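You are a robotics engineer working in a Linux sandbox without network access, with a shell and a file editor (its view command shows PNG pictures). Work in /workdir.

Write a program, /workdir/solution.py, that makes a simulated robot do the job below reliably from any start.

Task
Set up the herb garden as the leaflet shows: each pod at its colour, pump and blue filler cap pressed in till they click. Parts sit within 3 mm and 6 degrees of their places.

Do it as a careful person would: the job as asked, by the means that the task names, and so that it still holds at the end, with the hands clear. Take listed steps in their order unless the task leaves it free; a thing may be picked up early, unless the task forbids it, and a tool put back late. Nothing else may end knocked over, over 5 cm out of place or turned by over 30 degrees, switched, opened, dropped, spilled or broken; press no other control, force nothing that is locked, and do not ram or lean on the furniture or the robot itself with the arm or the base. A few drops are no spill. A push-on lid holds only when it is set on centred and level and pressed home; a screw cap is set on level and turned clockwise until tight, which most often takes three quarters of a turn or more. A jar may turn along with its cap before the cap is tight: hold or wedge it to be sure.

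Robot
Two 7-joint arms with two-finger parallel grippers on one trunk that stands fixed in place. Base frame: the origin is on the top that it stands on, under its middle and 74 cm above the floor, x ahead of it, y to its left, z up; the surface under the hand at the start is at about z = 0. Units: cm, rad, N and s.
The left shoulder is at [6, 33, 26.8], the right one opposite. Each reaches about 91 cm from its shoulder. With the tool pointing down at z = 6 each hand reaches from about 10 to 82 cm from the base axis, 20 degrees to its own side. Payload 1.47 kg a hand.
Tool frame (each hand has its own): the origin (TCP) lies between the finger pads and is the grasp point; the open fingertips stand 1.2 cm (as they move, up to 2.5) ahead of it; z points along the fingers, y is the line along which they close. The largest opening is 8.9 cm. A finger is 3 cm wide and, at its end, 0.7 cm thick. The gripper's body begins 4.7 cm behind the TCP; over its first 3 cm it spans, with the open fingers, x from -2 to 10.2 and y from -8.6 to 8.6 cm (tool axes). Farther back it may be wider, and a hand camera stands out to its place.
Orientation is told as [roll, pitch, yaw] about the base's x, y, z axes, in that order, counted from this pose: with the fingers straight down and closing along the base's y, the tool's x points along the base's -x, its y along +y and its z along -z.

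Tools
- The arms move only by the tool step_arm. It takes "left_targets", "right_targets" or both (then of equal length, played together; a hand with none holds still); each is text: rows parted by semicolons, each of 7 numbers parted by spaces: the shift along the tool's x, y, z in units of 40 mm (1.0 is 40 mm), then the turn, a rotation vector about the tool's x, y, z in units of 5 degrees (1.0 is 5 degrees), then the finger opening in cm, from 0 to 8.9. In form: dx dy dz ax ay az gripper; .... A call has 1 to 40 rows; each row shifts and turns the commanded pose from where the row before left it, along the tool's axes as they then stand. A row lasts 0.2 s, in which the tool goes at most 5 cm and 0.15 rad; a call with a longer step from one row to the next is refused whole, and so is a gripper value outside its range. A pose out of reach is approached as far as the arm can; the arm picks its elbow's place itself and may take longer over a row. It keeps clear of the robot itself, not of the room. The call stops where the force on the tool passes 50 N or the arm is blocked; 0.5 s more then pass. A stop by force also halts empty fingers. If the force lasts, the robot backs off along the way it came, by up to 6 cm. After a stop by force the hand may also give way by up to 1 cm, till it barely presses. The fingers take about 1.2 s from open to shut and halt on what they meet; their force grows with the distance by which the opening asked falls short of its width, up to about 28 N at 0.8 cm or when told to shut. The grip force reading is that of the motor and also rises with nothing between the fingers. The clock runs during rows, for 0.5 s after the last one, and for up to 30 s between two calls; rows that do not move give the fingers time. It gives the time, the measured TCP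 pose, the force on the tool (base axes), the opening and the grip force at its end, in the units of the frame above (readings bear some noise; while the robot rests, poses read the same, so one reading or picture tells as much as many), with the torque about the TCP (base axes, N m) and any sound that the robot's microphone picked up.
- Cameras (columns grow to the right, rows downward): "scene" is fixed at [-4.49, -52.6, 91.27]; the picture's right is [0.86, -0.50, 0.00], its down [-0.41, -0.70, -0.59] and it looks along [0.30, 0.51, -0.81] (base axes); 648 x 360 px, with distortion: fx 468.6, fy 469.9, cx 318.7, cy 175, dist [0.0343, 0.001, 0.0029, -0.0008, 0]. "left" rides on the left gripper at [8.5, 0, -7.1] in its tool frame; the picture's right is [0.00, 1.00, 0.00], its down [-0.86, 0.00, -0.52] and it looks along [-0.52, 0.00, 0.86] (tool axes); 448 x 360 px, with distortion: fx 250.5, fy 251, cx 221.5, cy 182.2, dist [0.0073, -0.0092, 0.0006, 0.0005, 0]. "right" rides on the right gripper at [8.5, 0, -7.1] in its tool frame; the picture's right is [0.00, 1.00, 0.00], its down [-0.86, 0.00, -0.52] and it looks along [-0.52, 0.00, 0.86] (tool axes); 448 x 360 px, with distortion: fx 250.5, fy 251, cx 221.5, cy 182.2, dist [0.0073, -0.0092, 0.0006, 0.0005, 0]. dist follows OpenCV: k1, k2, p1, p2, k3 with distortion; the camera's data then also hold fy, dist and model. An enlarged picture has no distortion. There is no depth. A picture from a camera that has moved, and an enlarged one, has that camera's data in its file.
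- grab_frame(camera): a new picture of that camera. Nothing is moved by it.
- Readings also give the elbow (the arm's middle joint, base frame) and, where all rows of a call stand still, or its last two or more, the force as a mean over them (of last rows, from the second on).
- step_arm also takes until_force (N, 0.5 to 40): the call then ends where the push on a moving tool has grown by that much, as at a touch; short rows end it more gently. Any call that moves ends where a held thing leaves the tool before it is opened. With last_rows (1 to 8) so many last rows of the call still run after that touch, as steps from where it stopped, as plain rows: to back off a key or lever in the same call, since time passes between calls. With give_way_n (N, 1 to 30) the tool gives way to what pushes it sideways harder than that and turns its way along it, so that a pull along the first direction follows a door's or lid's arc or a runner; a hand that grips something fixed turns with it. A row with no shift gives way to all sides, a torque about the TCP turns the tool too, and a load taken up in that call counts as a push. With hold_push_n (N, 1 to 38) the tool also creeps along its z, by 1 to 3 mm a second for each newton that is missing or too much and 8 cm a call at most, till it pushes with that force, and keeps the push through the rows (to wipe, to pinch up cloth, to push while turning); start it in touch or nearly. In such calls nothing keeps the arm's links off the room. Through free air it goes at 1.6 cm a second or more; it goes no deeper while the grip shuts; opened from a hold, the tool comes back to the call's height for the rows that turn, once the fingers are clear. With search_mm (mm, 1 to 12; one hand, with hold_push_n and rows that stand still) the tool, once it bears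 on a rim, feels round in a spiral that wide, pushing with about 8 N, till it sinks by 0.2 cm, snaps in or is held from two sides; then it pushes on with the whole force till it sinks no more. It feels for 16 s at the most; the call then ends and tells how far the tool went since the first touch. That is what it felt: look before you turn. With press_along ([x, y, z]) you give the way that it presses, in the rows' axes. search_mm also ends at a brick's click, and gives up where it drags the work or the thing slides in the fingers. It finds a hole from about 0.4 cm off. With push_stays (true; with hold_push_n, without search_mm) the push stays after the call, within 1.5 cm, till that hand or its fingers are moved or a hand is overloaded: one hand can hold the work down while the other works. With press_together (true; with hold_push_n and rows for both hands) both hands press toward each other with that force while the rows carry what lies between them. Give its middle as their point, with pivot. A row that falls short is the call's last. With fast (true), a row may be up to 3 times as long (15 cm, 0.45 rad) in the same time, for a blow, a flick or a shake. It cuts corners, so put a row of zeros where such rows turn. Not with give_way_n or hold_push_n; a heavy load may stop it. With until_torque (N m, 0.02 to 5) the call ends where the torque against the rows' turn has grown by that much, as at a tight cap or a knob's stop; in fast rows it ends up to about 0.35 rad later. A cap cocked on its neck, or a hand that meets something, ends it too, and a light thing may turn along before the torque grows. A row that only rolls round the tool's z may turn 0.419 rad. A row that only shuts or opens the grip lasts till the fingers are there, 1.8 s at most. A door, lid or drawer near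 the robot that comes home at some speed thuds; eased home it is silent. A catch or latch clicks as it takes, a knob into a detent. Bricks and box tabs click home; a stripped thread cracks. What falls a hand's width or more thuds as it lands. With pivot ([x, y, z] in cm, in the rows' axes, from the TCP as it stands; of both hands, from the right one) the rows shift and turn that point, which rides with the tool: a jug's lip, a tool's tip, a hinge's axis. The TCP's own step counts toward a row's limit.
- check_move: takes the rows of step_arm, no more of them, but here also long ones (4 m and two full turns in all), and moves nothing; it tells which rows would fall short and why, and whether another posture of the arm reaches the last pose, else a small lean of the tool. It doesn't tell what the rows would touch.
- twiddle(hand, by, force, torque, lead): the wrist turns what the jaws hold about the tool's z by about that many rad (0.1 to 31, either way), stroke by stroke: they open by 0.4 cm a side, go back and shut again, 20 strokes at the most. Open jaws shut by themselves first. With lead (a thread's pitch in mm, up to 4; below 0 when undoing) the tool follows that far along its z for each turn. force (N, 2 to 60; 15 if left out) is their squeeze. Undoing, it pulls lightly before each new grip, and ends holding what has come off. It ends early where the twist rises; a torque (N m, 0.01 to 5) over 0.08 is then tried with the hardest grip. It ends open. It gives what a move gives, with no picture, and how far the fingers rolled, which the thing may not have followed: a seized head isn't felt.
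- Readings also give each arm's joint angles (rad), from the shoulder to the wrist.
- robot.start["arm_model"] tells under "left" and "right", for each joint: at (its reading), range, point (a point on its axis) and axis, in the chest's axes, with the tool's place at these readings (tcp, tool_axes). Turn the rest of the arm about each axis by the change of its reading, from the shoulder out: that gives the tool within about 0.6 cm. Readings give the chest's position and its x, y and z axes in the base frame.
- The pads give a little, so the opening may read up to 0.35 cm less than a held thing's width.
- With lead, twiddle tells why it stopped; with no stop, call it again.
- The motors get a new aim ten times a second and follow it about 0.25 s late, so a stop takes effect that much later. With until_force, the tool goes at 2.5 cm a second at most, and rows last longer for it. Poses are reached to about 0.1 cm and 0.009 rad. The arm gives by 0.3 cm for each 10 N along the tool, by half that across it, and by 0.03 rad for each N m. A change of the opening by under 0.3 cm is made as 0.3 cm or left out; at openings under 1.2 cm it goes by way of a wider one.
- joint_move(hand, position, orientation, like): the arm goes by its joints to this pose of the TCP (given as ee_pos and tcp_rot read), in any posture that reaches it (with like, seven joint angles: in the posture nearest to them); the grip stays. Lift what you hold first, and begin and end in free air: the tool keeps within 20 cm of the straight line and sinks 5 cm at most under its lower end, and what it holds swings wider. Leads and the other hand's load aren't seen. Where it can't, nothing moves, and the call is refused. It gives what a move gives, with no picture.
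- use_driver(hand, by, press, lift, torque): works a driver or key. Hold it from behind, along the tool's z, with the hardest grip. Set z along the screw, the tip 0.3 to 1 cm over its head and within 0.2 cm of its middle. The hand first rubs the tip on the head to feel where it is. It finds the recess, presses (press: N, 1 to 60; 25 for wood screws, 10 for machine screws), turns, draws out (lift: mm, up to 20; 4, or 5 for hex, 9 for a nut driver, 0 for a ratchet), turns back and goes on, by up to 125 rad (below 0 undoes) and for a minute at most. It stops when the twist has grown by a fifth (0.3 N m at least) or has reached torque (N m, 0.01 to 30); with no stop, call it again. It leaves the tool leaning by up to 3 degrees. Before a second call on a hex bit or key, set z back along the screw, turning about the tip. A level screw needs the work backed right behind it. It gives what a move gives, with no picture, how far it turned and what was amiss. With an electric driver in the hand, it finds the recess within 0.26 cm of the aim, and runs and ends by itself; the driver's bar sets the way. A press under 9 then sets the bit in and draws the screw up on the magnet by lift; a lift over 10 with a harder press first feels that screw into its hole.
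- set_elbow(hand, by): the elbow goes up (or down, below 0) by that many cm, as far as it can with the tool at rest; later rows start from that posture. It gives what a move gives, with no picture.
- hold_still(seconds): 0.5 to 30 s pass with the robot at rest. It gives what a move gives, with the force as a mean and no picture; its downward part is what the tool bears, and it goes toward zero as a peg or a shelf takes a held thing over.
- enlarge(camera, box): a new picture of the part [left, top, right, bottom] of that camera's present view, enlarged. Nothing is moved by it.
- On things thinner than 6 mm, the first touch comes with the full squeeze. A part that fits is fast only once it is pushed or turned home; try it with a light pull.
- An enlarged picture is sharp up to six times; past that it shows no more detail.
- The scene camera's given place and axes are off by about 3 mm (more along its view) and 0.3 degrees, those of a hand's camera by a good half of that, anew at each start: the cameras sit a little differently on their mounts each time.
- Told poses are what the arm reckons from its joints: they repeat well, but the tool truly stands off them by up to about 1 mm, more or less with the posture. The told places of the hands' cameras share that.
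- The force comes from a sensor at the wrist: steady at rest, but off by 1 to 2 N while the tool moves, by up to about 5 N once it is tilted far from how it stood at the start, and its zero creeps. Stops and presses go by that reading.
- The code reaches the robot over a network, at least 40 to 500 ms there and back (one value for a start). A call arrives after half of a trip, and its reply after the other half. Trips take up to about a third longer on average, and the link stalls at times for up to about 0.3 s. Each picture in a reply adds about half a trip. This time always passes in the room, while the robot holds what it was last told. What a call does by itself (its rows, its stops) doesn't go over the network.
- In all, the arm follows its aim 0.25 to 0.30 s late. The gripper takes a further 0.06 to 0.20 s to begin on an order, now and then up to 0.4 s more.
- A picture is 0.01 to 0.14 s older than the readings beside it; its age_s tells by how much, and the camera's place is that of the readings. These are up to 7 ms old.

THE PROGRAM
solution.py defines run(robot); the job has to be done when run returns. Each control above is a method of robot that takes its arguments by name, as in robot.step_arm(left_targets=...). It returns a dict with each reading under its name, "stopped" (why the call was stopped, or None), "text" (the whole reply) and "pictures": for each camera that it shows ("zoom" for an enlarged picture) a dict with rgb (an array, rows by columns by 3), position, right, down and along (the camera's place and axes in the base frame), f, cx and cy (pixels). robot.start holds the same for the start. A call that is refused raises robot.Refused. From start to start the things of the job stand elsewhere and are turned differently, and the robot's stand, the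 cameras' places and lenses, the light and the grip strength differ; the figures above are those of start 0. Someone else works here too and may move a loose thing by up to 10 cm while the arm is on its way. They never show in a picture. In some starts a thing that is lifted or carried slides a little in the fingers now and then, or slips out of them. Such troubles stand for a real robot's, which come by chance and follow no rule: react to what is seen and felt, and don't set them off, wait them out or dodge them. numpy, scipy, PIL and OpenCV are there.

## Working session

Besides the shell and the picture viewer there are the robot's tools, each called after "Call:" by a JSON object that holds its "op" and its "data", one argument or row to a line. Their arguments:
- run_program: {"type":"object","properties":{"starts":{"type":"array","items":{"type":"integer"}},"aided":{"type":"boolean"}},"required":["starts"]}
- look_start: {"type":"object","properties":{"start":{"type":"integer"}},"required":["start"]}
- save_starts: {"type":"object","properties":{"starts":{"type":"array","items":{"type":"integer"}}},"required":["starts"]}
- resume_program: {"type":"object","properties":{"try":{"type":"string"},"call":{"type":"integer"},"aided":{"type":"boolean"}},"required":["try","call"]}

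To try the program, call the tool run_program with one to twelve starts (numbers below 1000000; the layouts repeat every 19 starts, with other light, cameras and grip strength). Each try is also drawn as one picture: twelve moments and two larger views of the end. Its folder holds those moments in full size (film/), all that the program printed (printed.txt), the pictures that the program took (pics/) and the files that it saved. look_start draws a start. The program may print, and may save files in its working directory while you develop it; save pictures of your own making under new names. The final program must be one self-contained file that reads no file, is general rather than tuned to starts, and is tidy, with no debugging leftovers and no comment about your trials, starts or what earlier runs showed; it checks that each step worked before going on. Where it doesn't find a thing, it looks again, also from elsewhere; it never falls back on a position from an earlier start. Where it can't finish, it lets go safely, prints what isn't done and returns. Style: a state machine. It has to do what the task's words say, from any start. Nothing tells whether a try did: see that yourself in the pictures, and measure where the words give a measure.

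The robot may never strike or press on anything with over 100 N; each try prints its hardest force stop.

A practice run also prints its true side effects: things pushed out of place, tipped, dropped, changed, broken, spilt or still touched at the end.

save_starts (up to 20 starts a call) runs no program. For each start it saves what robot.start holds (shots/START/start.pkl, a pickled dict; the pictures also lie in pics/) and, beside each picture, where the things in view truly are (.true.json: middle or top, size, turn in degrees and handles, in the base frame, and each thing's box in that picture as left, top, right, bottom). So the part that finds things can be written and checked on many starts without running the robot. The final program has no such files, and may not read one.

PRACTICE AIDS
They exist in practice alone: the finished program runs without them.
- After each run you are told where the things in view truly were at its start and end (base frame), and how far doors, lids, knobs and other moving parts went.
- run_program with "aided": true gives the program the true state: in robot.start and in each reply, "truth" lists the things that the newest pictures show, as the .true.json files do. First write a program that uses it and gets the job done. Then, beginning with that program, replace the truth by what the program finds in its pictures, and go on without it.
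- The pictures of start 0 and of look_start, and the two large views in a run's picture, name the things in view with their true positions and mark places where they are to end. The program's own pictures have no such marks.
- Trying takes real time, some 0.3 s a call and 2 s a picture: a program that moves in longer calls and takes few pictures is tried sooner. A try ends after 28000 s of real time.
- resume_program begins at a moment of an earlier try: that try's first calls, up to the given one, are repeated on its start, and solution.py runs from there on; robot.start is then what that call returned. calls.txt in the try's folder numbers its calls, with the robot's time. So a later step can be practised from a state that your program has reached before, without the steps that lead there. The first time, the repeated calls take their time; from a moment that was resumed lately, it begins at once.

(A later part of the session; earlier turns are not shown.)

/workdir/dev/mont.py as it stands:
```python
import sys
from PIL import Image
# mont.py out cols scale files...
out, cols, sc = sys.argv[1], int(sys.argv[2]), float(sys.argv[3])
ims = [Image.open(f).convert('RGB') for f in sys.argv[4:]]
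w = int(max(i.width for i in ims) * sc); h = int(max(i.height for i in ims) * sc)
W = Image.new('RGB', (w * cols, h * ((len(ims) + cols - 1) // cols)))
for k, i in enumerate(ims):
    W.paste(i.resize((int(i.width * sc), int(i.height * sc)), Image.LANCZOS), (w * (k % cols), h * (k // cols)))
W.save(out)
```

View /tmp/a.png

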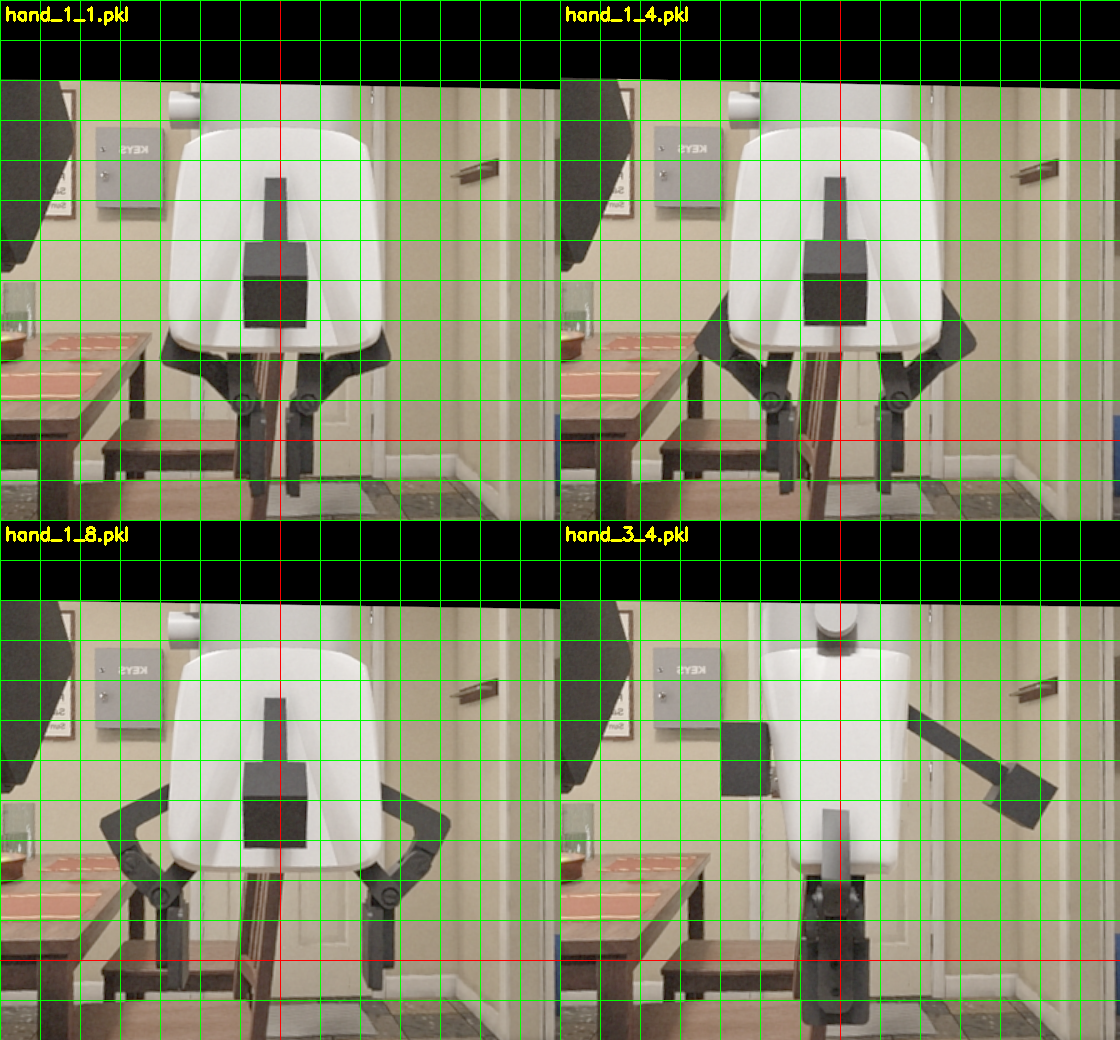

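```bash
mkdir -p /workdir/dev/src; cd /workdir
cat > dev/src/a_geom.py <<'EOF'
import itertools

import cv2
import numpy as np
from scipy.spatial.transform import Rotation


# ---------------------------------------------------------------- geometry

UP = np.array([0.0, 0.0, 1.0])
TOOL_DOWN = np.diag([-1.0, 1.0, -1.0])


def unit(v):
    return v / np.maximum(np.linalg.norm(v, axis=-1, keepdims=True), 1e-9)


def wrap(angle):
    return (angle + np.pi) % (2 * np.pi) - np.pi


def turn(vector):
    return Rotation.from_rotvec(vector).as_matrix()


def turn_vector(matrix):
    return Rotation.from_matrix(matrix).as_rotvec()


def turn_between(a, b):
    """The smallest rotation that takes direction a to direction b."""
    axis = np.cross(a, b)
    return turn(unit(axis) * np.arctan2(np.linalg.norm(axis), a @ b))


def frame(position=(0, 0, 0), axes=np.eye(3)):
    pose = np.eye(4)
    pose[:3, :3], pose[:3, 3] = axes, position
    return pose


def upright(position, yaw=0.0):
    return frame(position, turn(UP * yaw))


def shifted(pose, shift):
    return frame(shift) @ pose


def carry(pose, points):
    return np.asarray(points, float) @ pose[:3, :3].T + pose[:3, 3]


inverse = np.linalg.inv


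def split(axes):
    """Yaw and lean (a level rotation vector, applied after the yaw) of a frame."""
    lean = turn_between(UP, axes[:, 2])
    level = lean.T @ axes
    return np.arctan2(level[1, 0], level[0, 0]), turn_vector(lean)


def tilt_of(pose):
    return np.arccos(np.clip(pose[2, 2], -1, 1))


def tool_axes(yaw, pitch=0.0, roll=0.0):
    """Axes of a downward tool; a positive pitch lifts its camera's side."""
    return Rotation.from_euler("xyz", [roll, pitch, yaw]).as_matrix() @ TOOL_DOWN
EOF
cat > dev/src/b_arm.py <<'EOF'


# ---------------------------------------------------------------- the arms

OPEN = 8.9


class Trouble(Exception):
    """A step did not go as planned; it may be tried again."""


class Arm:
    """Moves one hand along straight lines and keeps its last readings."""

    def __init__(self, robot, side):
        self.robot, self.side = robot, side
        self.base = np.array(robot.start["arm_model"][side]["point"][0]) * [1, 1, 0]
        self.outward = np.sign(self.base[1])
        self.opening = OPEN
        self.read(robot.start)

    def read(self, reply):
        self.reply = reply
        self.pose = frame(reply[self.side + "_ee_pos"], tool_axes(*reply[self.side + "_tcp_rot"][::-1]))
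        self.gap = reply[self.side + "_finger_gap"]
        self.force = np.array(reply[self.side + "_force"])
        self.wrist = reply[self.side + "_joint angles"][6]
        return reply

    def bearing(self, position):
        x, y = (position - self.base)[:2]
        return np.arctan2(y, x)

    def twist(self, pose):
        """The wrist's turn at a pose: 0 with the camera pointing away from the arm's base."""
        yaw, _ = split(pose[:3, :3] @ TOOL_DOWN)
        return wrap(yaw - self.bearing(carry(pose, [0, 0, -24])) - np.pi)

    def swing(self, start, goal):
        """Poses from start to goal that turn the hand the way its wrist allows."""
        (yaw0, lean0), (yaw1, lean1) = split(start[:3, :3] @ TOOL_DOWN), split(goal[:3, :3] @ TOOL_DOWN)
        twist = self.twist(start)
        if np.allclose(start[:3, :3], self.pose[:3, :3], atol=0.3):
            twist = self.outward * self.wrist + wrap(twist - self.outward * self.wrist)
        sweep = self.twist(goal) - twist + self.bearing(goal[:3, 3]) - self.bearing(start[:3, 3])
        sweep += wrap(yaw1 - yaw0 - sweep)
        count = int(max(abs(sweep), np.linalg.norm(lean1 - lean0)) / 0.4) + 1
        return [frame(start[:3, 3] + s * (goal[:3, 3] - start[:3, 3]),
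                      turn(lean0 + s * (lean1 - lean0)) @ tool_axes(yaw0 + s * sweep))
                for s in np.arange(1, count + 1) / count]

    def rows(self, way, stride, angle):
        rows, here = [], self.pose
        for goal in way:
            shift, spin = goal[:3, 3] - here[:3, 3], turn_vector(here[:3, :3].T @ goal[:3, :3])
            count = int(max(np.linalg.norm(shift) / stride, np.linalg.norm(spin) / angle)) + 1
            for k in range(count):
                axes = here[:3, :3] @ turn(spin * k / count)
                row = [*(axes.T @ shift / count / 4), *(np.degrees(spin) / count / 5), self.opening]
                rows.append(" ".join(f"{v:.5f}" for v in row))
            here = goal
        return rows

    def send(self, rows, **options):
        for k in range(0, len(rows), 40):
            reply = self.read(self.robot.step_arm(**{self.side + "_targets": ";".join(rows[k:k + 40])}, **options))
            if reply["stopped"]:
                break
        return reply

    def reaches(self, way):
        try:
            reply = self.robot.check_move(**{self.side + "_targets": ";".join(self.rows(way, 200, 3))})
        except self.robot.Refused:
            return False
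        return "fall short" not in reply["text"]

    def follow(self, way, stride=4.0, **options):
        return self.send(self.rows(way, stride, 0.14), **options)

    def rest(self, count=1):
        return [f"0 0 0 0 0 0 {self.opening:.3f}"] * count

    def set_opening(self, opening):
        self.opening = float(np.clip(opening, 0, OPEN))
        return self.send(self.rest())
EOF
cat > dev/x_common.py <<'EOF'


import pickle
CAM = np.array([8.5, 0, -7.1]); ALONG = np.array([-0.516, 0, 0.8566])
def view_pose(target, dist, yaw, pitch):
    R = tool_axes(yaw, pitch)
    return frame(np.array(target, float) - dist * (R @ ALONG) - R @ CAM, R)
def travel(a, goal, z=30):
    up = a.pose.copy(); up[2, 3] = max(up[2, 3], min(z, 36)); g = goal.copy(); g[2, 3] = max(g[2, 3], min(z, 36))
    r = a.follow([up] + a.swing(up, g) + [goal])
    if r['stopped'] or np.linalg.norm(a.pose[:3, 3] - goal[:3, 3]) > 0.5: print('MISS', a.side, goal[:3, 3].round(1), a.pose[:3, 3].round(1), r['stopped'])
SHOTS = []
def zoom(a, tag, P, half):
    T = a.pose; R = T[:3, :3]; d = np.array(P, float) - carry(T, CAM)
    z = d @ R @ ALONG; u = 221.5 + 250.5 * (d @ R[:, 1]) / z; v = 182.2 + 251 * (d @ R @ np.array([-0.8566, 0, -0.516])) / z
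    w = min(224, 250.5 * half / z); h = w * 360 / 448
    u = np.clip(u, w, 448 - w); v = np.clip(v, h, 360 - h)
    r = a.robot.enlarge(camera=a.side, box=[int(u - w), int(v - h), int(u + w), int(v + h)])
    SHOTS.append(dict(tag=tag, side=a.side, pic=r['pictures']['zoom'], tool=T.copy(), gap=a.gap, truth=r.get('truth')))
    pickle.dump(SHOTS, open('shots.pkl', 'wb'))
    return r
EOF
cat > dev/e1.py <<'EOF'
def run(robot):
    L, R = Arm(robot, 'left'), Arm(robot, 'right')
    print(robot.start['pictures']['left']['right'], robot.start['pictures']['left']['along'], L.pose[:3,3]-robot.start['pictures']['left']['position'])
    travel(R, view_pose([34, -26, 0], 48, -0.5, 0.54), 36)
    travel(L, view_pose([37, 34, 0], 48, 0.5, 0.54), 36)
    zoom(R, 'board', [31, -26, 0], 32)
    r = zoom(L, 'tray', [35, 35, 0], 32)
    pump = [t for t in r['truth'] if 'pump' in t['name']]
    print(pump, L.reply['left_joint angles'], L.reply['right_joint angles'])
    if pump:
        c = pump[0]['centre']
        travel(L, view_pose(c, 34, 0.9, 0.54), 24); zoom(L, 'pump', c, 6)
        travel(L, view_pose(c, 30, 1.9, 0.0), 20); zoom(L, 'pump', c, 6)
    travel(R, view_pose([25, -45, 0], 45, -1.2, 0.54), 36)
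    travel(L, view_pose([37, 4, 0], 48, 0.0, 0.54), 36)
    zoom(L, 'tank', [37, 4, 0], 36)
EOF
cat dev/src/a_geom.py dev/src/b_arm.py dev/x_common.py dev/e1.py > solution.py; python3 -c "
exec(open('solution.py').read())
import pickle
class Rb: pass
for st in (0,13):
  r=Rb(); r.start=pickle.load(open(f'shots/{st}/start.pkl','rb'))
  for s in ('left','right'):
    a=Arm(r,s); print(a.twist(a.pose), a.outward*a.wrist)
"
```

```text
-2.498240768830419 -2.464
2.9520082061725006 2.414
-2.46110968821328 -2.442
-2.0957626285646542 -2.051
```

Call:
{"op": "run_program", "data": {
  "starts": [0,1,2,3,4,5,6,7,8,9],
  "aided": true
}}

```text
start 0: the program ran to its end; ended at 18 s after 11 calls; force stops 0; side effects: none; picture: runs/006_start0/film.png
truly, at the start (base frame, cm): herb garden tank middle [25.1, 4.2, 3.6], turned 179.0 degrees; garden deck middle [39.5, 34.4, 2.8], turned -93.0 degrees; green basil pod middle [34.6, -13.9, 3.1], turned -93.0 degrees; seeded peat cone middle [24.6, -13.7, 3.1], turned 148.0 degrees; sprouting dome middle [14.6, -10.9, 2.0], turned -147.0 degrees; purple thyme pod middle [34.3, -19.5, 3.1], turned -93.0 degrees; seeded peat cone middle [24.3, -19.2, 3.1], turned -101.0 degrees; yellow chives pod middle [34.0, -25.1, 3.1], turned -93.0 degrees; seeded peat cone middle [29.2, -19.2, 3.1], turned 42.0 degrees; sprouting dome middle [19.0, -24.2, 2.3], turned -93.0 degrees; red chilli pod middle [33.7, -30.7, 3.1], turned -93.0 degrees; seeded peat cone middle [26.2, -30.2, 3.1], turned -93.0 degrees; sprouting dome middle [18.7, -29.8, 2.3], turned -93.0 degrees; lamp post middle [28.6, 27.0, 8.0], turned -93.0 degrees; grow lamp hood middle [24.4, 35.3, 3.0], turned -93.0 degrees; garden pump middle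 [29.5, 43.0, 3.4], turned -93.0 degrees
truly, at the end (base frame, cm): herb garden tank middle [25.1, 4.2, 3.6], turned 179.0 degrees; garden deck middle [39.5, 34.4, 2.8], turned -93.0 degrees; green basil pod middle [34.6, -13.9, 3.1], turned -93.0 degrees; seeded peat cone middle [24.6, -13.7, 3.1], turned 148.0 degrees; sprouting dome middle [14.6, -10.9, 2.0], turned -147.0 degrees; purple thyme pod middle [34.3, -19.5, 3.1], turned -93.0 degrees; seeded peat cone middle [24.3, -19.2, 3.1], turned -101.0 degrees; sprouting dome middle [16.5, -37.9, 2.0], turned 97.0 degrees; yellow chives pod middle [34.0, -25.1, 3.1], turned -93.0 degrees; seeded peat cone middle [29.2, -19.2, 3.1], turned 42.0 degrees; sprouting dome middle [19.0, -24.2, 2.3], turned -93.0 degrees; red chilli pod middle [33.7, -30.7, 3.1], turned -93.0 degrees; seeded peat cone middle [26.2, -30.2, 3.1], turned -93.0 degrees; sprouting dome middle [18.7, -29.8, 2.3], turned -93.0 degrees; lamp post middle [28.6, 27.0, 8.0], turned -93.0 degrees; grow lamp hood middle [24.4, 35.3, 3.0], turned -93.0 degrees
[-0.0011  1.     -0.0011] [ 5.165e-01 -3.000e-04 -8.563e-01] [ 8.58  0.06 -7.02]
[{'name': 'garden pump', 'centre': [29.5, 43.0, 3.4], 'size': [4.0, 2.8, 5.2], 'yaw': -93.0, 'tilt': 0, 'foot_top_z': [0.8, 6.0]}] [0.459, -0.017, -0.654, 1.628, 0.161, 2.039, -2.801] [1.494, -0.595, -1.124, 1.794, -0.079, 1.936, -2.129]

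start 1: the program ran to its end; ended at 11 s after 7 calls; force stops 0; side effects: none; picture: runs/006_start1/film.png
truly, at the start (base frame, cm): herb garden tank middle [25.8, 15.7, 3.6], turned 34.0 degrees; garden deck middle [37.6, 46.4, 2.8], turned -85.0 degrees; green basil pod middle [39.7, -2.1, 3.1], turned -85.0 degrees; seeded peat cone middle [32.2, -2.7, 3.1], turned -85.0 degrees; sprouting dome middle [26.5, -1.0, 2.3], turned -176.0 degrees; purple thyme pod middle [40.1, -7.7, 3.1], turned -85.0 degrees; seeded peat cone middle [32.7, -8.3, 3.1], turned -85.0 degrees; sprouting dome middle [42.8, -25.1, 2.3], turned 7.0 degrees; yellow chives pod middle [40.6, -13.2, 3.1], turned -85.0 degrees; seeded peat cone middle [27.3, -13.8, 3.1], turned -129.0 degrees; sprouting dome middle [20.7, -12.6, 2.1], turned 120.0 degrees; red chilli pod middle [41.1, -18.8, 3.1], turned -85.0 degrees; seeded peat cone middle [33.6, -19.5, 3.1], turned -85.0 degrees; sprouting dome middle [26.1, -20.1, 2.3], turned -85.0 degrees; lamp post middle [27.8, 37.6, 8.0], turned -85.0 degrees; grow lamp hood middle [22.6, 45.1, 3.0], turned -85.0 degrees
truly, at the end (base frame, cm): herb garden tank middle [25.8, 15.7, 3.6], turned 34.0 degrees; garden deck middle [37.6, 46.4, 2.8], turned -85.0 degrees; green basil pod middle [39.7, -2.1, 3.1], turned -85.0 degrees; seeded peat cone middle [32.2, -2.7, 3.1], turned -85.0 degrees; sprouting dome middle [26.5, -1.0, 2.3], turned -176.0 degrees; purple thyme pod middle [40.1, -7.7, 3.1], turned -85.0 degrees; seeded peat cone middle [32.7, -8.3, 3.1], turned -85.0 degrees; sprouting dome middle [42.8, -25.1, 2.3], turned 7.0 degrees; yellow chives pod middle [40.6, -13.2, 3.1], turned -85.0 degrees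; seeded peat cone middle [27.3, -13.8, 3.1], turned -129.0 degrees; sprouting dome middle [20.7, -12.6, 2.1], turned 120.0 degrees; red chilli pod middle [41.1, -18.8, 3.1], turned -85.0 degrees; seeded peat cone middle [33.6, -19.5, 3.1], turned -85.0 degrees; sprouting dome middle [26.1, -20.1, 2.3], turned -85.0 degrees; lamp post middle [27.8, 37.6, 8.0], turned -85.0 degrees; grow lamp hood middle [22.6, 45.1, 3.0], turned -85.0 degrees
[-4.e-04  1.e+00 -8.e-04] [ 5.161e-01 -5.000e-04 -8.566e-01] [ 8.53  0.03 -7.06]
[] [1.101, -0.045, -1.276, 1.627, 0.143, 2.035, -2.77] [0.129, -0.15, -0.148, 1.782, 0.241, 1.983, -2.608]

start 2: the program ran to its end; ended at 10 s after 7 calls; force stops 0; side effects: none; picture: runs/006_start2/film.png
truly, at the start (base frame, cm): herb garden tank middle [27.5, 6.2, 3.6], turned -172.0 degrees; garden deck middle [46.9, 34.6, 2.7], turned -20.0 degrees; green basil pod middle [35.9, -16.7, 3.1], turned -93.0 degrees; seeded peat cone middle [28.4, -16.2, 3.1], turned -93.0 degrees; sprouting dome middle [18.6, -15.2, 2.3], turned -113.0 degrees; purple thyme pod middle [35.6, -22.3, 3.1], turned -93.0 degrees; seeded peat cone middle [30.7, -20.5, 3.1], turned 18.0 degrees; sprouting dome middle [34.9, -40.2, 2.3], turned -81.0 degrees; yellow chives pod middle [35.3, -27.8, 3.1], turned -93.0 degrees; seeded peat cone middle [25.5, -28.2, 3.1], turned -36.0 degrees; sprouting dome middle [14.7, -39.9, 1.9], turned -41.0 degrees; red chilli pod middle [35.0, -33.4, 3.1], turned -93.0 degrees; seeded peat cone middle [27.5, -33.0, 3.1], turned -93.0 degrees; sprouting dome middle [20.5, -26.5, 2.3], turned -20.0 degrees; lamp post middle [30.3, 23.5, 8.0], turned -97.0 degrees; grow lamp hood middle [26.6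, 32.0, 3.0], turned -97.0 degrees
truly, at the end (base frame, cm): herb garden tank middle [27.5, 6.2, 3.6], turned -172.0 degrees; garden deck middle [46.9, 34.6, 2.7], turned -20.0 degrees; green basil pod middle [35.9, -16.7, 3.1], turned -93.0 degrees; seeded peat cone middle [28.4, -16.2, 3.1], turned -93.0 degrees; sprouting dome middle [18.6, -15.2, 2.3], turned -113.0 degrees; purple thyme pod middle [35.6, -22.3, 3.1], turned -93.0 degrees; seeded peat cone middle [30.7, -20.5, 3.1], turned 18.0 degrees; sprouting dome middle [34.9, -40.2, 2.3], turned -81.0 degrees; yellow chives pod middle [35.3, -27.8, 3.1], turned -93.0 degrees; seeded peat cone middle [25.5, -28.2, 3.1], turned -36.0 degrees; sprouting dome middle [14.7, -39.9, 1.9], turned -41.0 degrees; red chilli pod middle [35.0, -33.4, 3.1], turned -93.0 degrees; seeded peat cone middle [27.5, -33.0, 3.1], turned -93.0 degrees; sprouting dome middle [20.5, -26.5, 2.3], turned -20.0 degrees; lamp post middle [30.3, 23.5, 8.0], turned -97.0 degrees; grow lamp hood middle [26.6, 32.0, 3.0], turned -97.0 degrees
[ 1.e-04  1.e+00 -7.e-04] [ 5.167e-01 -7.000e-04 -8.561e-01] [ 8.57  0.05 -7.02]
[] [0.449, -0.019, -0.646, 1.628, 0.164, 2.039, -2.8] [0.962, -0.253, -0.857, 1.796, 0.14, 1.946, -2.457]

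start 3: the program ran to its end; ended at 11 s after 7 calls; force stops 0; side effects: none; picture: runs/006_start3/film.png
truly, at the start (base frame, cm): herb garden tank middle [32.9, 4.0, 3.6], turned -150.0 degrees; garden deck middle [47.9, 39.6, 2.6], turned 3.0 degrees; green basil pod middle [40.8, -14.7, 3.1], turned -88.0 degrees; seeded peat cone middle [33.3, -14.9, 3.1], turned -88.0 degrees; sprouting dome middle [20.5, -13.0, 1.9], turned -52.0 degrees; purple thyme pod middle [40.9, -20.3, 3.1], turned -88.0 degrees; seeded peat cone middle [30.7, -20.4, 3.1], turned 113.0 degrees; sprouting dome middle [27.2, -14.1, 2.3], turned -17.0 degrees; yellow chives pod middle [41.1, -25.9, 3.1], turned -88.0 degrees; seeded peat cone middle [33.6, -26.1, 3.1], turned -88.0 degrees; sprouting dome middle [27.6, -31.5, 2.3], turned -111.0 degrees; red chilli pod middle [41.2, -31.5, 3.1], turned -88.0 degrees; seeded peat cone middle [33.7, -31.7, 3.1], turned -88.0 degrees; sprouting dome middle [35.9, -40.2, 2.0], turned 114.0 degrees; lamp post middle [32.5, 26.1, 8.0], turned -86.0 degrees; grow lamp hood middle [27.4, 33.8, 3.0], turned -86.0 degrees
truly, at the end (base frame, cm): herb garden tank middle [32.9, 4.0, 3.6], turned -150.0 degrees; garden deck middle [47.9, 39.6, 2.6], turned 3.0 degrees; green basil pod middle [40.8, -14.7, 3.1], turned -88.0 degrees; seeded peat cone middle [33.3, -14.9, 3.1], turned -88.0 degrees; sprouting dome middle [20.5, -13.0, 1.9], turned -52.0 degrees; purple thyme pod middle [40.9, -20.3, 3.1], turned -88.0 degrees; seeded peat cone middle [30.7, -20.4, 3.1], turned 113.0 degrees; sprouting dome middle [27.2, -14.1, 2.3], turned -17.0 degrees; yellow chives pod middle [41.1, -25.9, 3.1], turned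 -88.0 degrees; seeded peat cone middle [33.6, -26.1, 3.1], turned -88.0 degrees; sprouting dome middle [27.6, -31.5, 2.3], turned -111.0 degrees; red chilli pod middle [41.2, -31.5, 3.1], turned -88.0 degrees; seeded peat cone middle [33.7, -31.7, 3.1], turned -88.0 degrees; sprouting dome middle [35.9, -40.2, 2.0], turned 114.0 degrees; lamp post middle [32.5, 26.1, 8.0], turned -86.0 degrees; grow lamp hood middle [27.4, 33.8, 3.0], turned -86.0 degrees
[ 8.0e-04  1.0e+00 -1.2e-03] [ 0.5172 -0.0014 -0.8559] [ 8.54  0.   -7.02]
[] [0.576, -0.017, -0.777, 1.63, 0.166, 2.039, -2.796] [1.0, -0.265, -0.89, 1.794, 0.134, 1.946, -2.445]

start 4: the program ran to its end; ended at 14 s after 7 calls; force stops 0; side effects: none; picture: runs/006_start4/film.png
truly, at the start (base frame, cm): herb garden tank middle [34.6, 1.6, 3.6], turned -91.0 degrees; garden deck middle [38.0, 31.3, 2.8], turned -91.0 degrees; green basil pod middle [37.5, -16.3, 3.1], turned -88.0 degrees; seeded peat cone middle [31.1, -19.2, 3.1], turned 30.0 degrees; sprouting dome middle [17.6, -14.1, 1.9], turned 176.0 degrees; purple thyme pod middle [37.6, -21.9, 3.1], turned -88.0 degrees; seeded peat cone middle [28.4, -23.8, 3.1], turned -170.0 degrees; sprouting dome middle [17.3, -24.7, 1.9], turned 75.0 degrees; yellow chives pod middle [37.8, -27.5, 3.1], turned -88.0 degrees; seeded peat cone middle [30.3, -27.8, 3.1], turned -88.0 degrees; sprouting dome middle [31.8, -38.6, 2.3], turned 176.0 degrees; red chilli pod middle [38.0, -33.1, 3.1], turned -88.0 degrees; seeded peat cone middle [30.5, -33.3, 3.1], turned -88.0 degrees; sprouting dome middle [19.6, -40.7, 2.0], turned 29.0 degrees; lamp post middle [27.4, 23.5, 8.0], turned -91.0 degrees; grow lamp hood middle [22.9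, 31.6, 3.0], turned -91.0 degrees
truly, at the end (base frame, cm): herb garden tank middle [34.6, 1.6, 3.6], turned -91.0 degrees; garden deck middle [38.0, 31.3, 2.8], turned -91.0 degrees; green basil pod middle [37.5, -16.3, 3.1], turned -88.0 degrees; seeded peat cone middle [31.1, -19.2, 3.1], turned 30.0 degrees; sprouting dome middle [17.6, -14.1, 1.9], turned 176.0 degrees; purple thyme pod middle [37.6, -21.9, 3.1], turned -88.0 degrees; seeded peat cone middle [28.4, -23.8, 3.1], turned -170.0 degrees; sprouting dome middle [17.3, -24.7, 1.9], turned 75.0 degrees; yellow chives pod middle [37.8, -27.5, 3.1], turned -88.0 degrees; seeded peat cone middle [30.3, -27.8, 3.1], turned -88.0 degrees; sprouting dome middle [31.8, -38.6, 2.3], turned 176.0 degrees; red chilli pod middle [38.0, -33.1, 3.1], turned -88.0 degrees; seeded peat cone middle [30.5, -33.3, 3.1], turned -88.0 degrees; sprouting dome middle [19.6, -40.7, 2.0], turned 29.0 degrees; lamp post middle [27.4, 23.5, 8.0], turned -91.0 degrees; grow lamp hood middle [22.9, 31.6, 3.0], turned -91.0 degrees
[ 2.e-04  1.e+00 -0.e+00] [ 0.5186 -0.     -0.855 ] [ 8.58  0.05 -7.02]
[] [0.496, -0.019, -0.691, 1.63, 0.161, 2.035, -2.798] [1.089, -0.293, -0.951, 1.792, 0.112, 1.941, -2.416]

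start 5: the program ran to its end; ended at 13 s after 7 calls; force stops 0; side effects: none; picture: runs/006_start5/film.png
truly, at the start (base frame, cm): herb garden tank middle [39.2, -3.3, 3.6], turned -97.0 degrees; garden deck middle [44.3, 26.1, 2.8], turned -93.0 degrees; green basil pod middle [39.4, -22.2, 3.1], turned -93.0 degrees; seeded peat cone middle [34.8, -21.3, 3.1], turned -175.0 degrees; sprouting dome middle [24.3, -16.7, 1.9], turned 162.0 degrees; purple thyme pod middle [39.0, -27.8, 3.1], turned -93.0 degrees; seeded peat cone middle [32.9, -29.9, 3.1], turned 156.0 degrees; sprouting dome middle [24.1, -26.9, 2.3], turned -93.0 degrees; yellow chives pod middle [38.7, -33.4, 3.1], turned -93.0 degrees; seeded peat cone middle [33.2, -34.3, 3.1], turned 177.0 degrees; sprouting dome middle [24.0, -37.2, 2.3], turned -171.0 degrees; red chilli pod middle [38.4, -38.9, 3.1], turned -93.0 degrees; seeded peat cone middle [30.9, -38.5, 3.1], turned -93.0 degrees; sprouting dome middle [42.3, -46.3, 1.9], turned 96.0 degrees; lamp post middle [33.3, 18.8, 8.0], turned -93.0 degrees; grow lamp hood middle [29.2, 27.0, 3.0], turned -93.0 degrees
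truly, at the end (base frame, cm): herb garden tank middle [39.2, -3.3, 3.6], turned -97.0 degrees; garden deck middle [44.3, 26.1, 2.8], turned -93.0 degrees; green basil pod middle [39.4, -22.2, 3.1], turned -93.0 degrees; seeded peat cone middle [34.8, -21.3, 3.1], turned -175.0 degrees; sprouting dome middle [24.3, -16.7, 1.9], turned 162.0 degrees; purple thyme pod middle [39.0, -27.8, 3.1], turned -93.0 degrees; seeded peat cone middle [32.9, -29.9, 3.1], turned 156.0 degrees; sprouting dome middle [24.1, -26.9, 2.3], turned -93.0 degrees; yellow chives pod middle [38.7, -33.4, 3.1], turned -93.0 degrees; seeded peat cone middle [33.2, -34.3, 3.1], turned 177.0 degrees; sprouting dome middle [24.0, -37.2, 2.3], turned -171.0 degrees; red chilli pod middle [38.4, -38.9, 3.1], turned -93.0 degrees; seeded peat cone middle [30.9, -38.5, 3.1], turned -93.0 degrees; sprouting dome middle [42.3, -46.3, 1.9], turned 96.0 degrees; lamp post middle [33.3, 18.8, 8.0], turned -93.0 degrees; grow lamp hood middle [29.2, 27.0, 3.0], turned -93.0 degrees
[3.e-04 1.e+00 1.e-04] [ 5.167e-01 -2.000e-04 -8.561e-01] [ 8.55  0.06 -7.04]
[] [-0.014, -0.01, -0.188, 1.623, 0.168, 2.044, -2.806] [1.161, -0.323, -0.998, 1.791, 0.091, 1.943, -2.384]

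start 6: the program ran to its end; ended at 20 s after 8 calls; force stops 0; side effects: none; picture: runs/006_start6/film.png
truly, at the start (base frame, cm): herb garden tank middle [39.7, -7.3, 3.6], turned -176.0 degrees; garden deck middle [43.5, 27.8, 2.8], turned -88.0 degrees; green basil pod middle [43.4, -21.3, 3.1], turned -87.0 degrees; seeded peat cone middle [38.5, -22.4, 3.1], turned -177.0 degrees; sprouting dome middle [22.9, -21.3, 1.9], turned 158.0 degrees; purple thyme pod middle [43.7, -26.9, 3.1], turned -87.0 degrees; seeded peat cone middle [38.6, -27.1, 3.1], turned 56.0 degrees; sprouting dome middle [28.7, -27.6, 2.3], turned -87.0 degrees; yellow chives pod middle [44.0, -32.4, 3.1], turned -87.0 degrees; seeded peat cone middle [36.5, -32.8, 3.1], turned -87.0 degrees; sprouting dome middle [32.8, -19.9, 2.3], turned -103.0 degrees; red chilli pod middle [44.3, -38.0, 3.1], turned -87.0 degrees; seeded peat cone middle [36.8, -38.4, 3.1], turned -87.0 degrees; sprouting dome middle [44.3, -45.1, 2.3], turned -156.0 degrees; lamp post middle [33.3, 19.4, 8.0], turned -88.0 degrees; grow lamp hood middle [28.4, 27.3, 3.0], turned -88.0 degrees
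truly, at the end (base frame, cm): herb garden tank middle [39.7, -7.3, 3.6], turned -176.0 degrees; garden deck middle [43.5, 27.8, 2.8], turned -88.0 degrees; green basil pod middle [43.4, -21.3, 3.1], turned -87.0 degrees; seeded peat cone middle [38.5, -22.4, 3.1], turned -177.0 degrees; sprouting dome middle [22.9, -21.3, 1.9], turned 158.0 degrees; purple thyme pod middle [43.7, -26.9, 3.1], turned -87.0 degrees; seeded peat cone middle [38.6, -27.1, 3.1], turned 56.0 degrees; sprouting dome middle [28.7, -27.6, 2.3], turned -87.0 degrees; yellow chives pod middle [44.0, -32.4, 3.1], turned -87.0 degrees; seeded peat cone middle [36.5, -32.8, 3.1], turned -87.0 degrees; sprouting dome middle [32.8, -19.9, 2.3], turned -103.0 degrees; red chilli pod middle [44.3, -38.0, 3.1], turned -87.0 degrees; seeded peat cone middle [36.8, -38.4, 3.1], turned -87.0 degrees; sprouting dome middle [44.3, -45.1, 2.3], turned -156.0 degrees; lamp post middle [33.3, 19.4, 8.0], turned -88.0 degrees; grow lamp hood middle [28.4, 27.3, 3.0], turned -88.0 degrees
[-1.e-04  1.e+00 -3.e-03] [ 0.5162 -0.0024 -0.8564] [ 8.55  0.04 -7.05]
[] [0.293, -0.01, -0.496, 1.623, 0.164, 2.044, -2.805] [-0.45, -0.161, 0.37, 1.782, 0.288, 2.0, -2.683]

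start 7: the program ran to its end; ended at 13 s after 7 calls; force stops 0; side effects: none; picture: runs/006_start7/film.png
truly, at the start (base frame, cm): herb garden tank middle [37.8, -5.2, 3.6], turned 82.0 degrees; garden deck middle [46.7, 24.2, 2.8], turned -95.0 degrees; green basil pod middle [40.2, -24.4, 3.1], turned -95.0 degrees; seeded peat cone middle [34.5, -25.8, 3.1], turned -144.0 degrees; sprouting dome middle [24.8, -18.6, 1.9], turned 161.0 degrees; purple thyme pod middle [39.7, -30.0, 3.1], turned -95.0 degrees; seeded peat cone middle [32.3, -29.4, 3.1], turned -95.0 degrees; sprouting dome middle [24.8, -28.8, 2.3], turned -95.0 degrees; yellow chives pod middle [39.3, -35.6, 3.1], turned -95.0 degrees; seeded peat cone middle [31.8, -35.0, 3.1], turned -95.0 degrees; sprouting dome middle [25.7, -37.6, 2.3], turned -162.0 degrees; red chilli pod middle [38.8, -41.2, 3.1], turned -95.0 degrees; seeded peat cone middle [31.3, -40.6, 3.1], turned -95.0 degrees; sprouting dome middle [35.4, -46.4, 2.3], turned 89.0 degrees; lamp post middle [35.6, 17.2, 8.0], turned -95.0 degrees; grow lamp hood middle [31.7, 25.5, 3.0], turned -95.0 degrees
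truly, at the end (base frame, cm): herb garden tank middle [37.8, -5.2, 3.6], turned 82.0 degrees; garden deck middle [46.7, 24.2, 2.8], turned -95.0 degrees; green basil pod middle [40.2, -24.4, 3.1], turned -95.0 degrees; seeded peat cone middle [34.5, -25.8, 3.1], turned -144.0 degrees; sprouting dome middle [24.8, -18.6, 1.9], turned 161.0 degrees; purple thyme pod middle [39.7, -30.0, 3.1], turned -95.0 degrees; seeded peat cone middle [32.3, -29.4, 3.1], turned -95.0 degrees; sprouting dome middle [24.8, -28.8, 2.3], turned -95.0 degrees; yellow chives pod middle [39.3, -35.6, 3.1], turned -95.0 degrees; seeded peat cone middle [31.8, -35.0, 3.1], turned -95.0 degrees; sprouting dome middle [25.7, -37.6, 2.3], turned -162.0 degrees; red chilli pod middle [38.8, -41.2, 3.1], turned -95.0 degrees; seeded peat cone middle [31.3, -40.6, 3.1], turned -95.0 degrees; sprouting dome middle [35.4, -46.4, 2.3], turned 89.0 degrees; lamp post middle [35.6, 17.2, 8.0], turned -95.0 degrees; grow lamp hood middle [31.7, 25.5, 3.0], turned -95.0 degrees
[1.e-03 1.e+00 4.e-04] [ 5.178e-01 -1.000e-04 -8.555e-01] [ 8.62  0.07 -7.03]
[] [-0.134, -0.012, -0.07, 1.628, 0.168, 2.042, -2.81] [1.504, -0.611, -1.124, 1.796, -0.089, 1.936, -2.117]

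start 8: the program ran to its end; ended at 10 s after 7 calls; force stops 0; side effects: none; picture: runs/006_start8/film.png
truly, at the start (base frame, cm): herb garden tank middle [26.7, 0.6, 3.6], turned -151.0 degrees; garden deck middle [39.6, 30.5, 2.8], turned -87.0 degrees; green basil pod middle [40.3, -17.7, 3.1], turned -87.0 degrees; seeded peat cone middle [32.8, -18.2, 3.1], turned -87.0 degrees; sprouting dome middle [21.4, -16.8, 2.1], turned -102.0 degrees; purple thyme pod middle [40.6, -23.3, 3.1], turned -87.0 degrees; seeded peat cone middle [35.6, -22.3, 3.1], turned -28.0 degrees; sprouting dome middle [21.0, -26.4, 2.1], turned 7.0 degrees; yellow chives pod middle [41.0, -28.9, 3.1], turned -87.0 degrees; seeded peat cone middle [33.5, -29.3, 3.1], turned -87.0 degrees; sprouting dome middle [27.2, -32.5, 2.3], turned -148.0 degrees; red chilli pod middle [41.3, -34.5, 3.1], turned -87.0 degrees; seeded peat cone middle [33.8, -34.9, 3.1], turned -87.0 degrees; sprouting dome middle [22.2, -42.9, 1.9], turned -180.0 degrees; lamp post middle [29.6, 21.9, 8.0], turned -87.0 degrees; grow lamp hood middle [24.5, 29.7, 3.0], turned -87.0 degrees
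truly, at the end (base frame, cm): herb garden tank middle [26.7, 0.6, 3.6], turned -151.0 degrees; garden deck middle [39.6, 30.5, 2.8], turned -87.0 degrees; green basil pod middle [40.3, -17.7, 3.1], turned -87.0 degrees; seeded peat cone middle [32.8, -18.2, 3.1], turned -87.0 degrees; sprouting dome middle [21.4, -16.8, 2.1], turned -102.0 degrees; purple thyme pod middle [40.6, -23.3, 3.1], turned -87.0 degrees; seeded peat cone middle [35.6, -22.3, 3.1], turned -28.0 degrees; sprouting dome middle [21.0, -26.4, 2.1], turned 7.0 degrees; yellow chives pod middle [41.0, -28.9, 3.1], turned -87.0 degrees; seeded peat cone middle [33.5, -29.3, 3.1], turned -87.0 degrees; sprouting dome middle [27.2, -32.5, 2.3], turned -148.0 degrees; red chilli pod middle [41.3, -34.5, 3.1], turned -87.0 degrees; seeded peat cone middle [33.8, -34.9, 3.1], turned -87.0 degrees; sprouting dome middle [22.2, -42.9, 1.9], turned -180.0 degrees; lamp post middle [29.6, 21.9, 8.0], turned -87.0 degrees; grow lamp hood middle [24.5, 29.7, 3.0], turned -87.0 degrees
[-0.0042  1.     -0.003 ] [ 5.141e-01 -4.000e-04 -8.578e-01] [ 8.54  0.03 -7.08]
[] [0.527, -0.019, -0.723, 1.628, 0.162, 2.039, -2.8] [1.494, -0.599, -1.124, 1.796, -0.079, 1.937, -2.126]

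start 9: the program ran to its end; ended at 13 s after 7 calls; force stops 0; side effects: none; picture: runs/006_start9/film.png
truly, at the start (base frame, cm): herb garden tank middle [35.0, 8.4, 3.6], turned 7.0 degrees; garden deck middle [37.9, 38.9, 2.8], turned -82.0 degrees; green basil pod middle [40.3, -6.8, 3.1], turned -84.0 degrees; seeded peat cone middle [30.4, -8.0, 3.1], turned -74.0 degrees; sprouting dome middle [24.8, -6.1, 2.3], turned -99.0 degrees; purple thyme pod middle [41.0, -12.3, 3.1], turned -84.0 degrees; seeded peat cone middle [35.3, -7.2, 3.1], turned -120.0 degrees; sprouting dome middle [26.1, -14.0, 2.3], turned -84.0 degrees; yellow chives pod middle [41.6, -17.9, 3.1], turned -84.0 degrees; seeded peat cone middle [34.1, -18.8, 3.1], turned -84.0 degrees; sprouting dome middle [26.7, -19.6, 2.3], turned -84.0 degrees; red chilli pod middle [42.2, -23.5, 3.1], turned -84.0 degrees; seeded peat cone middle [34.8, -24.3, 3.1], turned -84.0 degrees; sprouting dome middle [23.6, -31.9, 2.0], turned 72.0 degrees; lamp post middle [28.6, 29.4, 8.0], turned -82.0 degrees; grow lamp hood middle [22.9, 36.7, 3.0], turned -82.0 degrees
truly, at the end (base frame, cm): herb garden tank middle [35.0, 8.4, 3.6], turned 7.0 degrees; garden deck middle [37.9, 38.9, 2.8], turned -82.0 degrees; green basil pod middle [40.3, -6.8, 3.1], turned -84.0 degrees; seeded peat cone middle [30.4, -8.0, 3.1], turned -74.0 degrees; sprouting dome middle [24.8, -6.1, 2.3], turned -99.0 degrees; purple thyme pod middle [41.0, -12.3, 3.1], turned -84.0 degrees; seeded peat cone middle [35.3, -7.2, 3.1], turned -120.0 degrees; sprouting dome middle [26.1, -14.0, 2.3], turned -84.0 degrees; yellow chives pod middle [41.6, -17.9, 3.1], turned -84.0 degrees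; seeded peat cone middle [34.1, -18.8, 3.1], turned -84.0 degrees; sprouting dome middle [26.7, -19.6, 2.3], turned -84.0 degrees; red chilli pod middle [42.2, -23.5, 3.1], turned -84.0 degrees; seeded peat cone middle [34.8, -24.3, 3.1], turned -84.0 degrees; sprouting dome middle [23.6, -31.9, 2.0], turned 72.0 degrees; lamp post middle [28.6, 29.4, 8.0], turned -82.0 degrees; grow lamp hood middle [22.9, 36.7, 3.0], turned -82.0 degrees
[-6.0e-04  1.0e+00 -1.9e-03] [ 0.517  -0.0013 -0.856 ] [ 8.56  0.05 -7.03]
[] [1.098, -0.049, -1.267, 1.63, 0.14, 2.032, -2.772] [0.11, -0.152, -0.131, 1.784, 0.241, 1.981, -2.613]
```

```bash
cd /workdir; python3 -c "
import pickle
for s in pickle.load(open('runs/006_start1/shots.pkl','rb')): print(s['tag'],[t['name'][:12] for t in s['truth']], s['pic']['f'])
"; python3 - <<'EOF'
import pickle,numpy as np,cv2
rows=[]
for tag in ('tray','board'):
    ims=[[s for s in pickle.load(open(f'/workdir/runs/006_start{i}/shots.pkl','rb')) if s['tag']==tag][0]['pic']['rgb'] for i in range(10)]
    ims=[cv2.copyMakeBorder(i,0,360-i.shape[0],0,448-i.shape[1],0) for i in ims]
    rows+= [np.hstack(ims[:5]),np.hstack(ims[5:])]
cv2.imwrite('/tmp/a.png',np.vstack(rows)[...,::-1])
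EOF
```

```text
board ['herb garden ', 'garden deck', 'green basil ', 'seeded peat ', 'sprouting do', 'purple thyme', 'seeded peat ', 'sprouting do', 'yellow chive', 'seeded peat ', 'sprouting do', 'red chilli p', 'seeded peat ', 'sprouting do', 'lamp post', 'grow lamp ho'] 335.4
tray ['herb garden ', 'garden deck', 'green basil ', 'seeded peat ', 'sprouting do', 'purple thyme', 'seeded peat ', 'sprouting do', 'yellow chive', 'seeded peat ', 'sprouting do', 'red chilli p', 'seeded peat ', 'sprouting do', 'lamp post', 'grow lamp ho'] 335.7
tank ['herb garden ', 'garden deck', 'green basil ', 'seeded peat ', 'sprouting do', 'purple thyme', 'seeded peat ', 'sprouting do', 'yellow chive', 'seeded peat ', 'sprouting do', 'red chilli p', 'seeded peat ', 'sprouting do', 'lamp post', 'grow lamp ho'] 297.0
```

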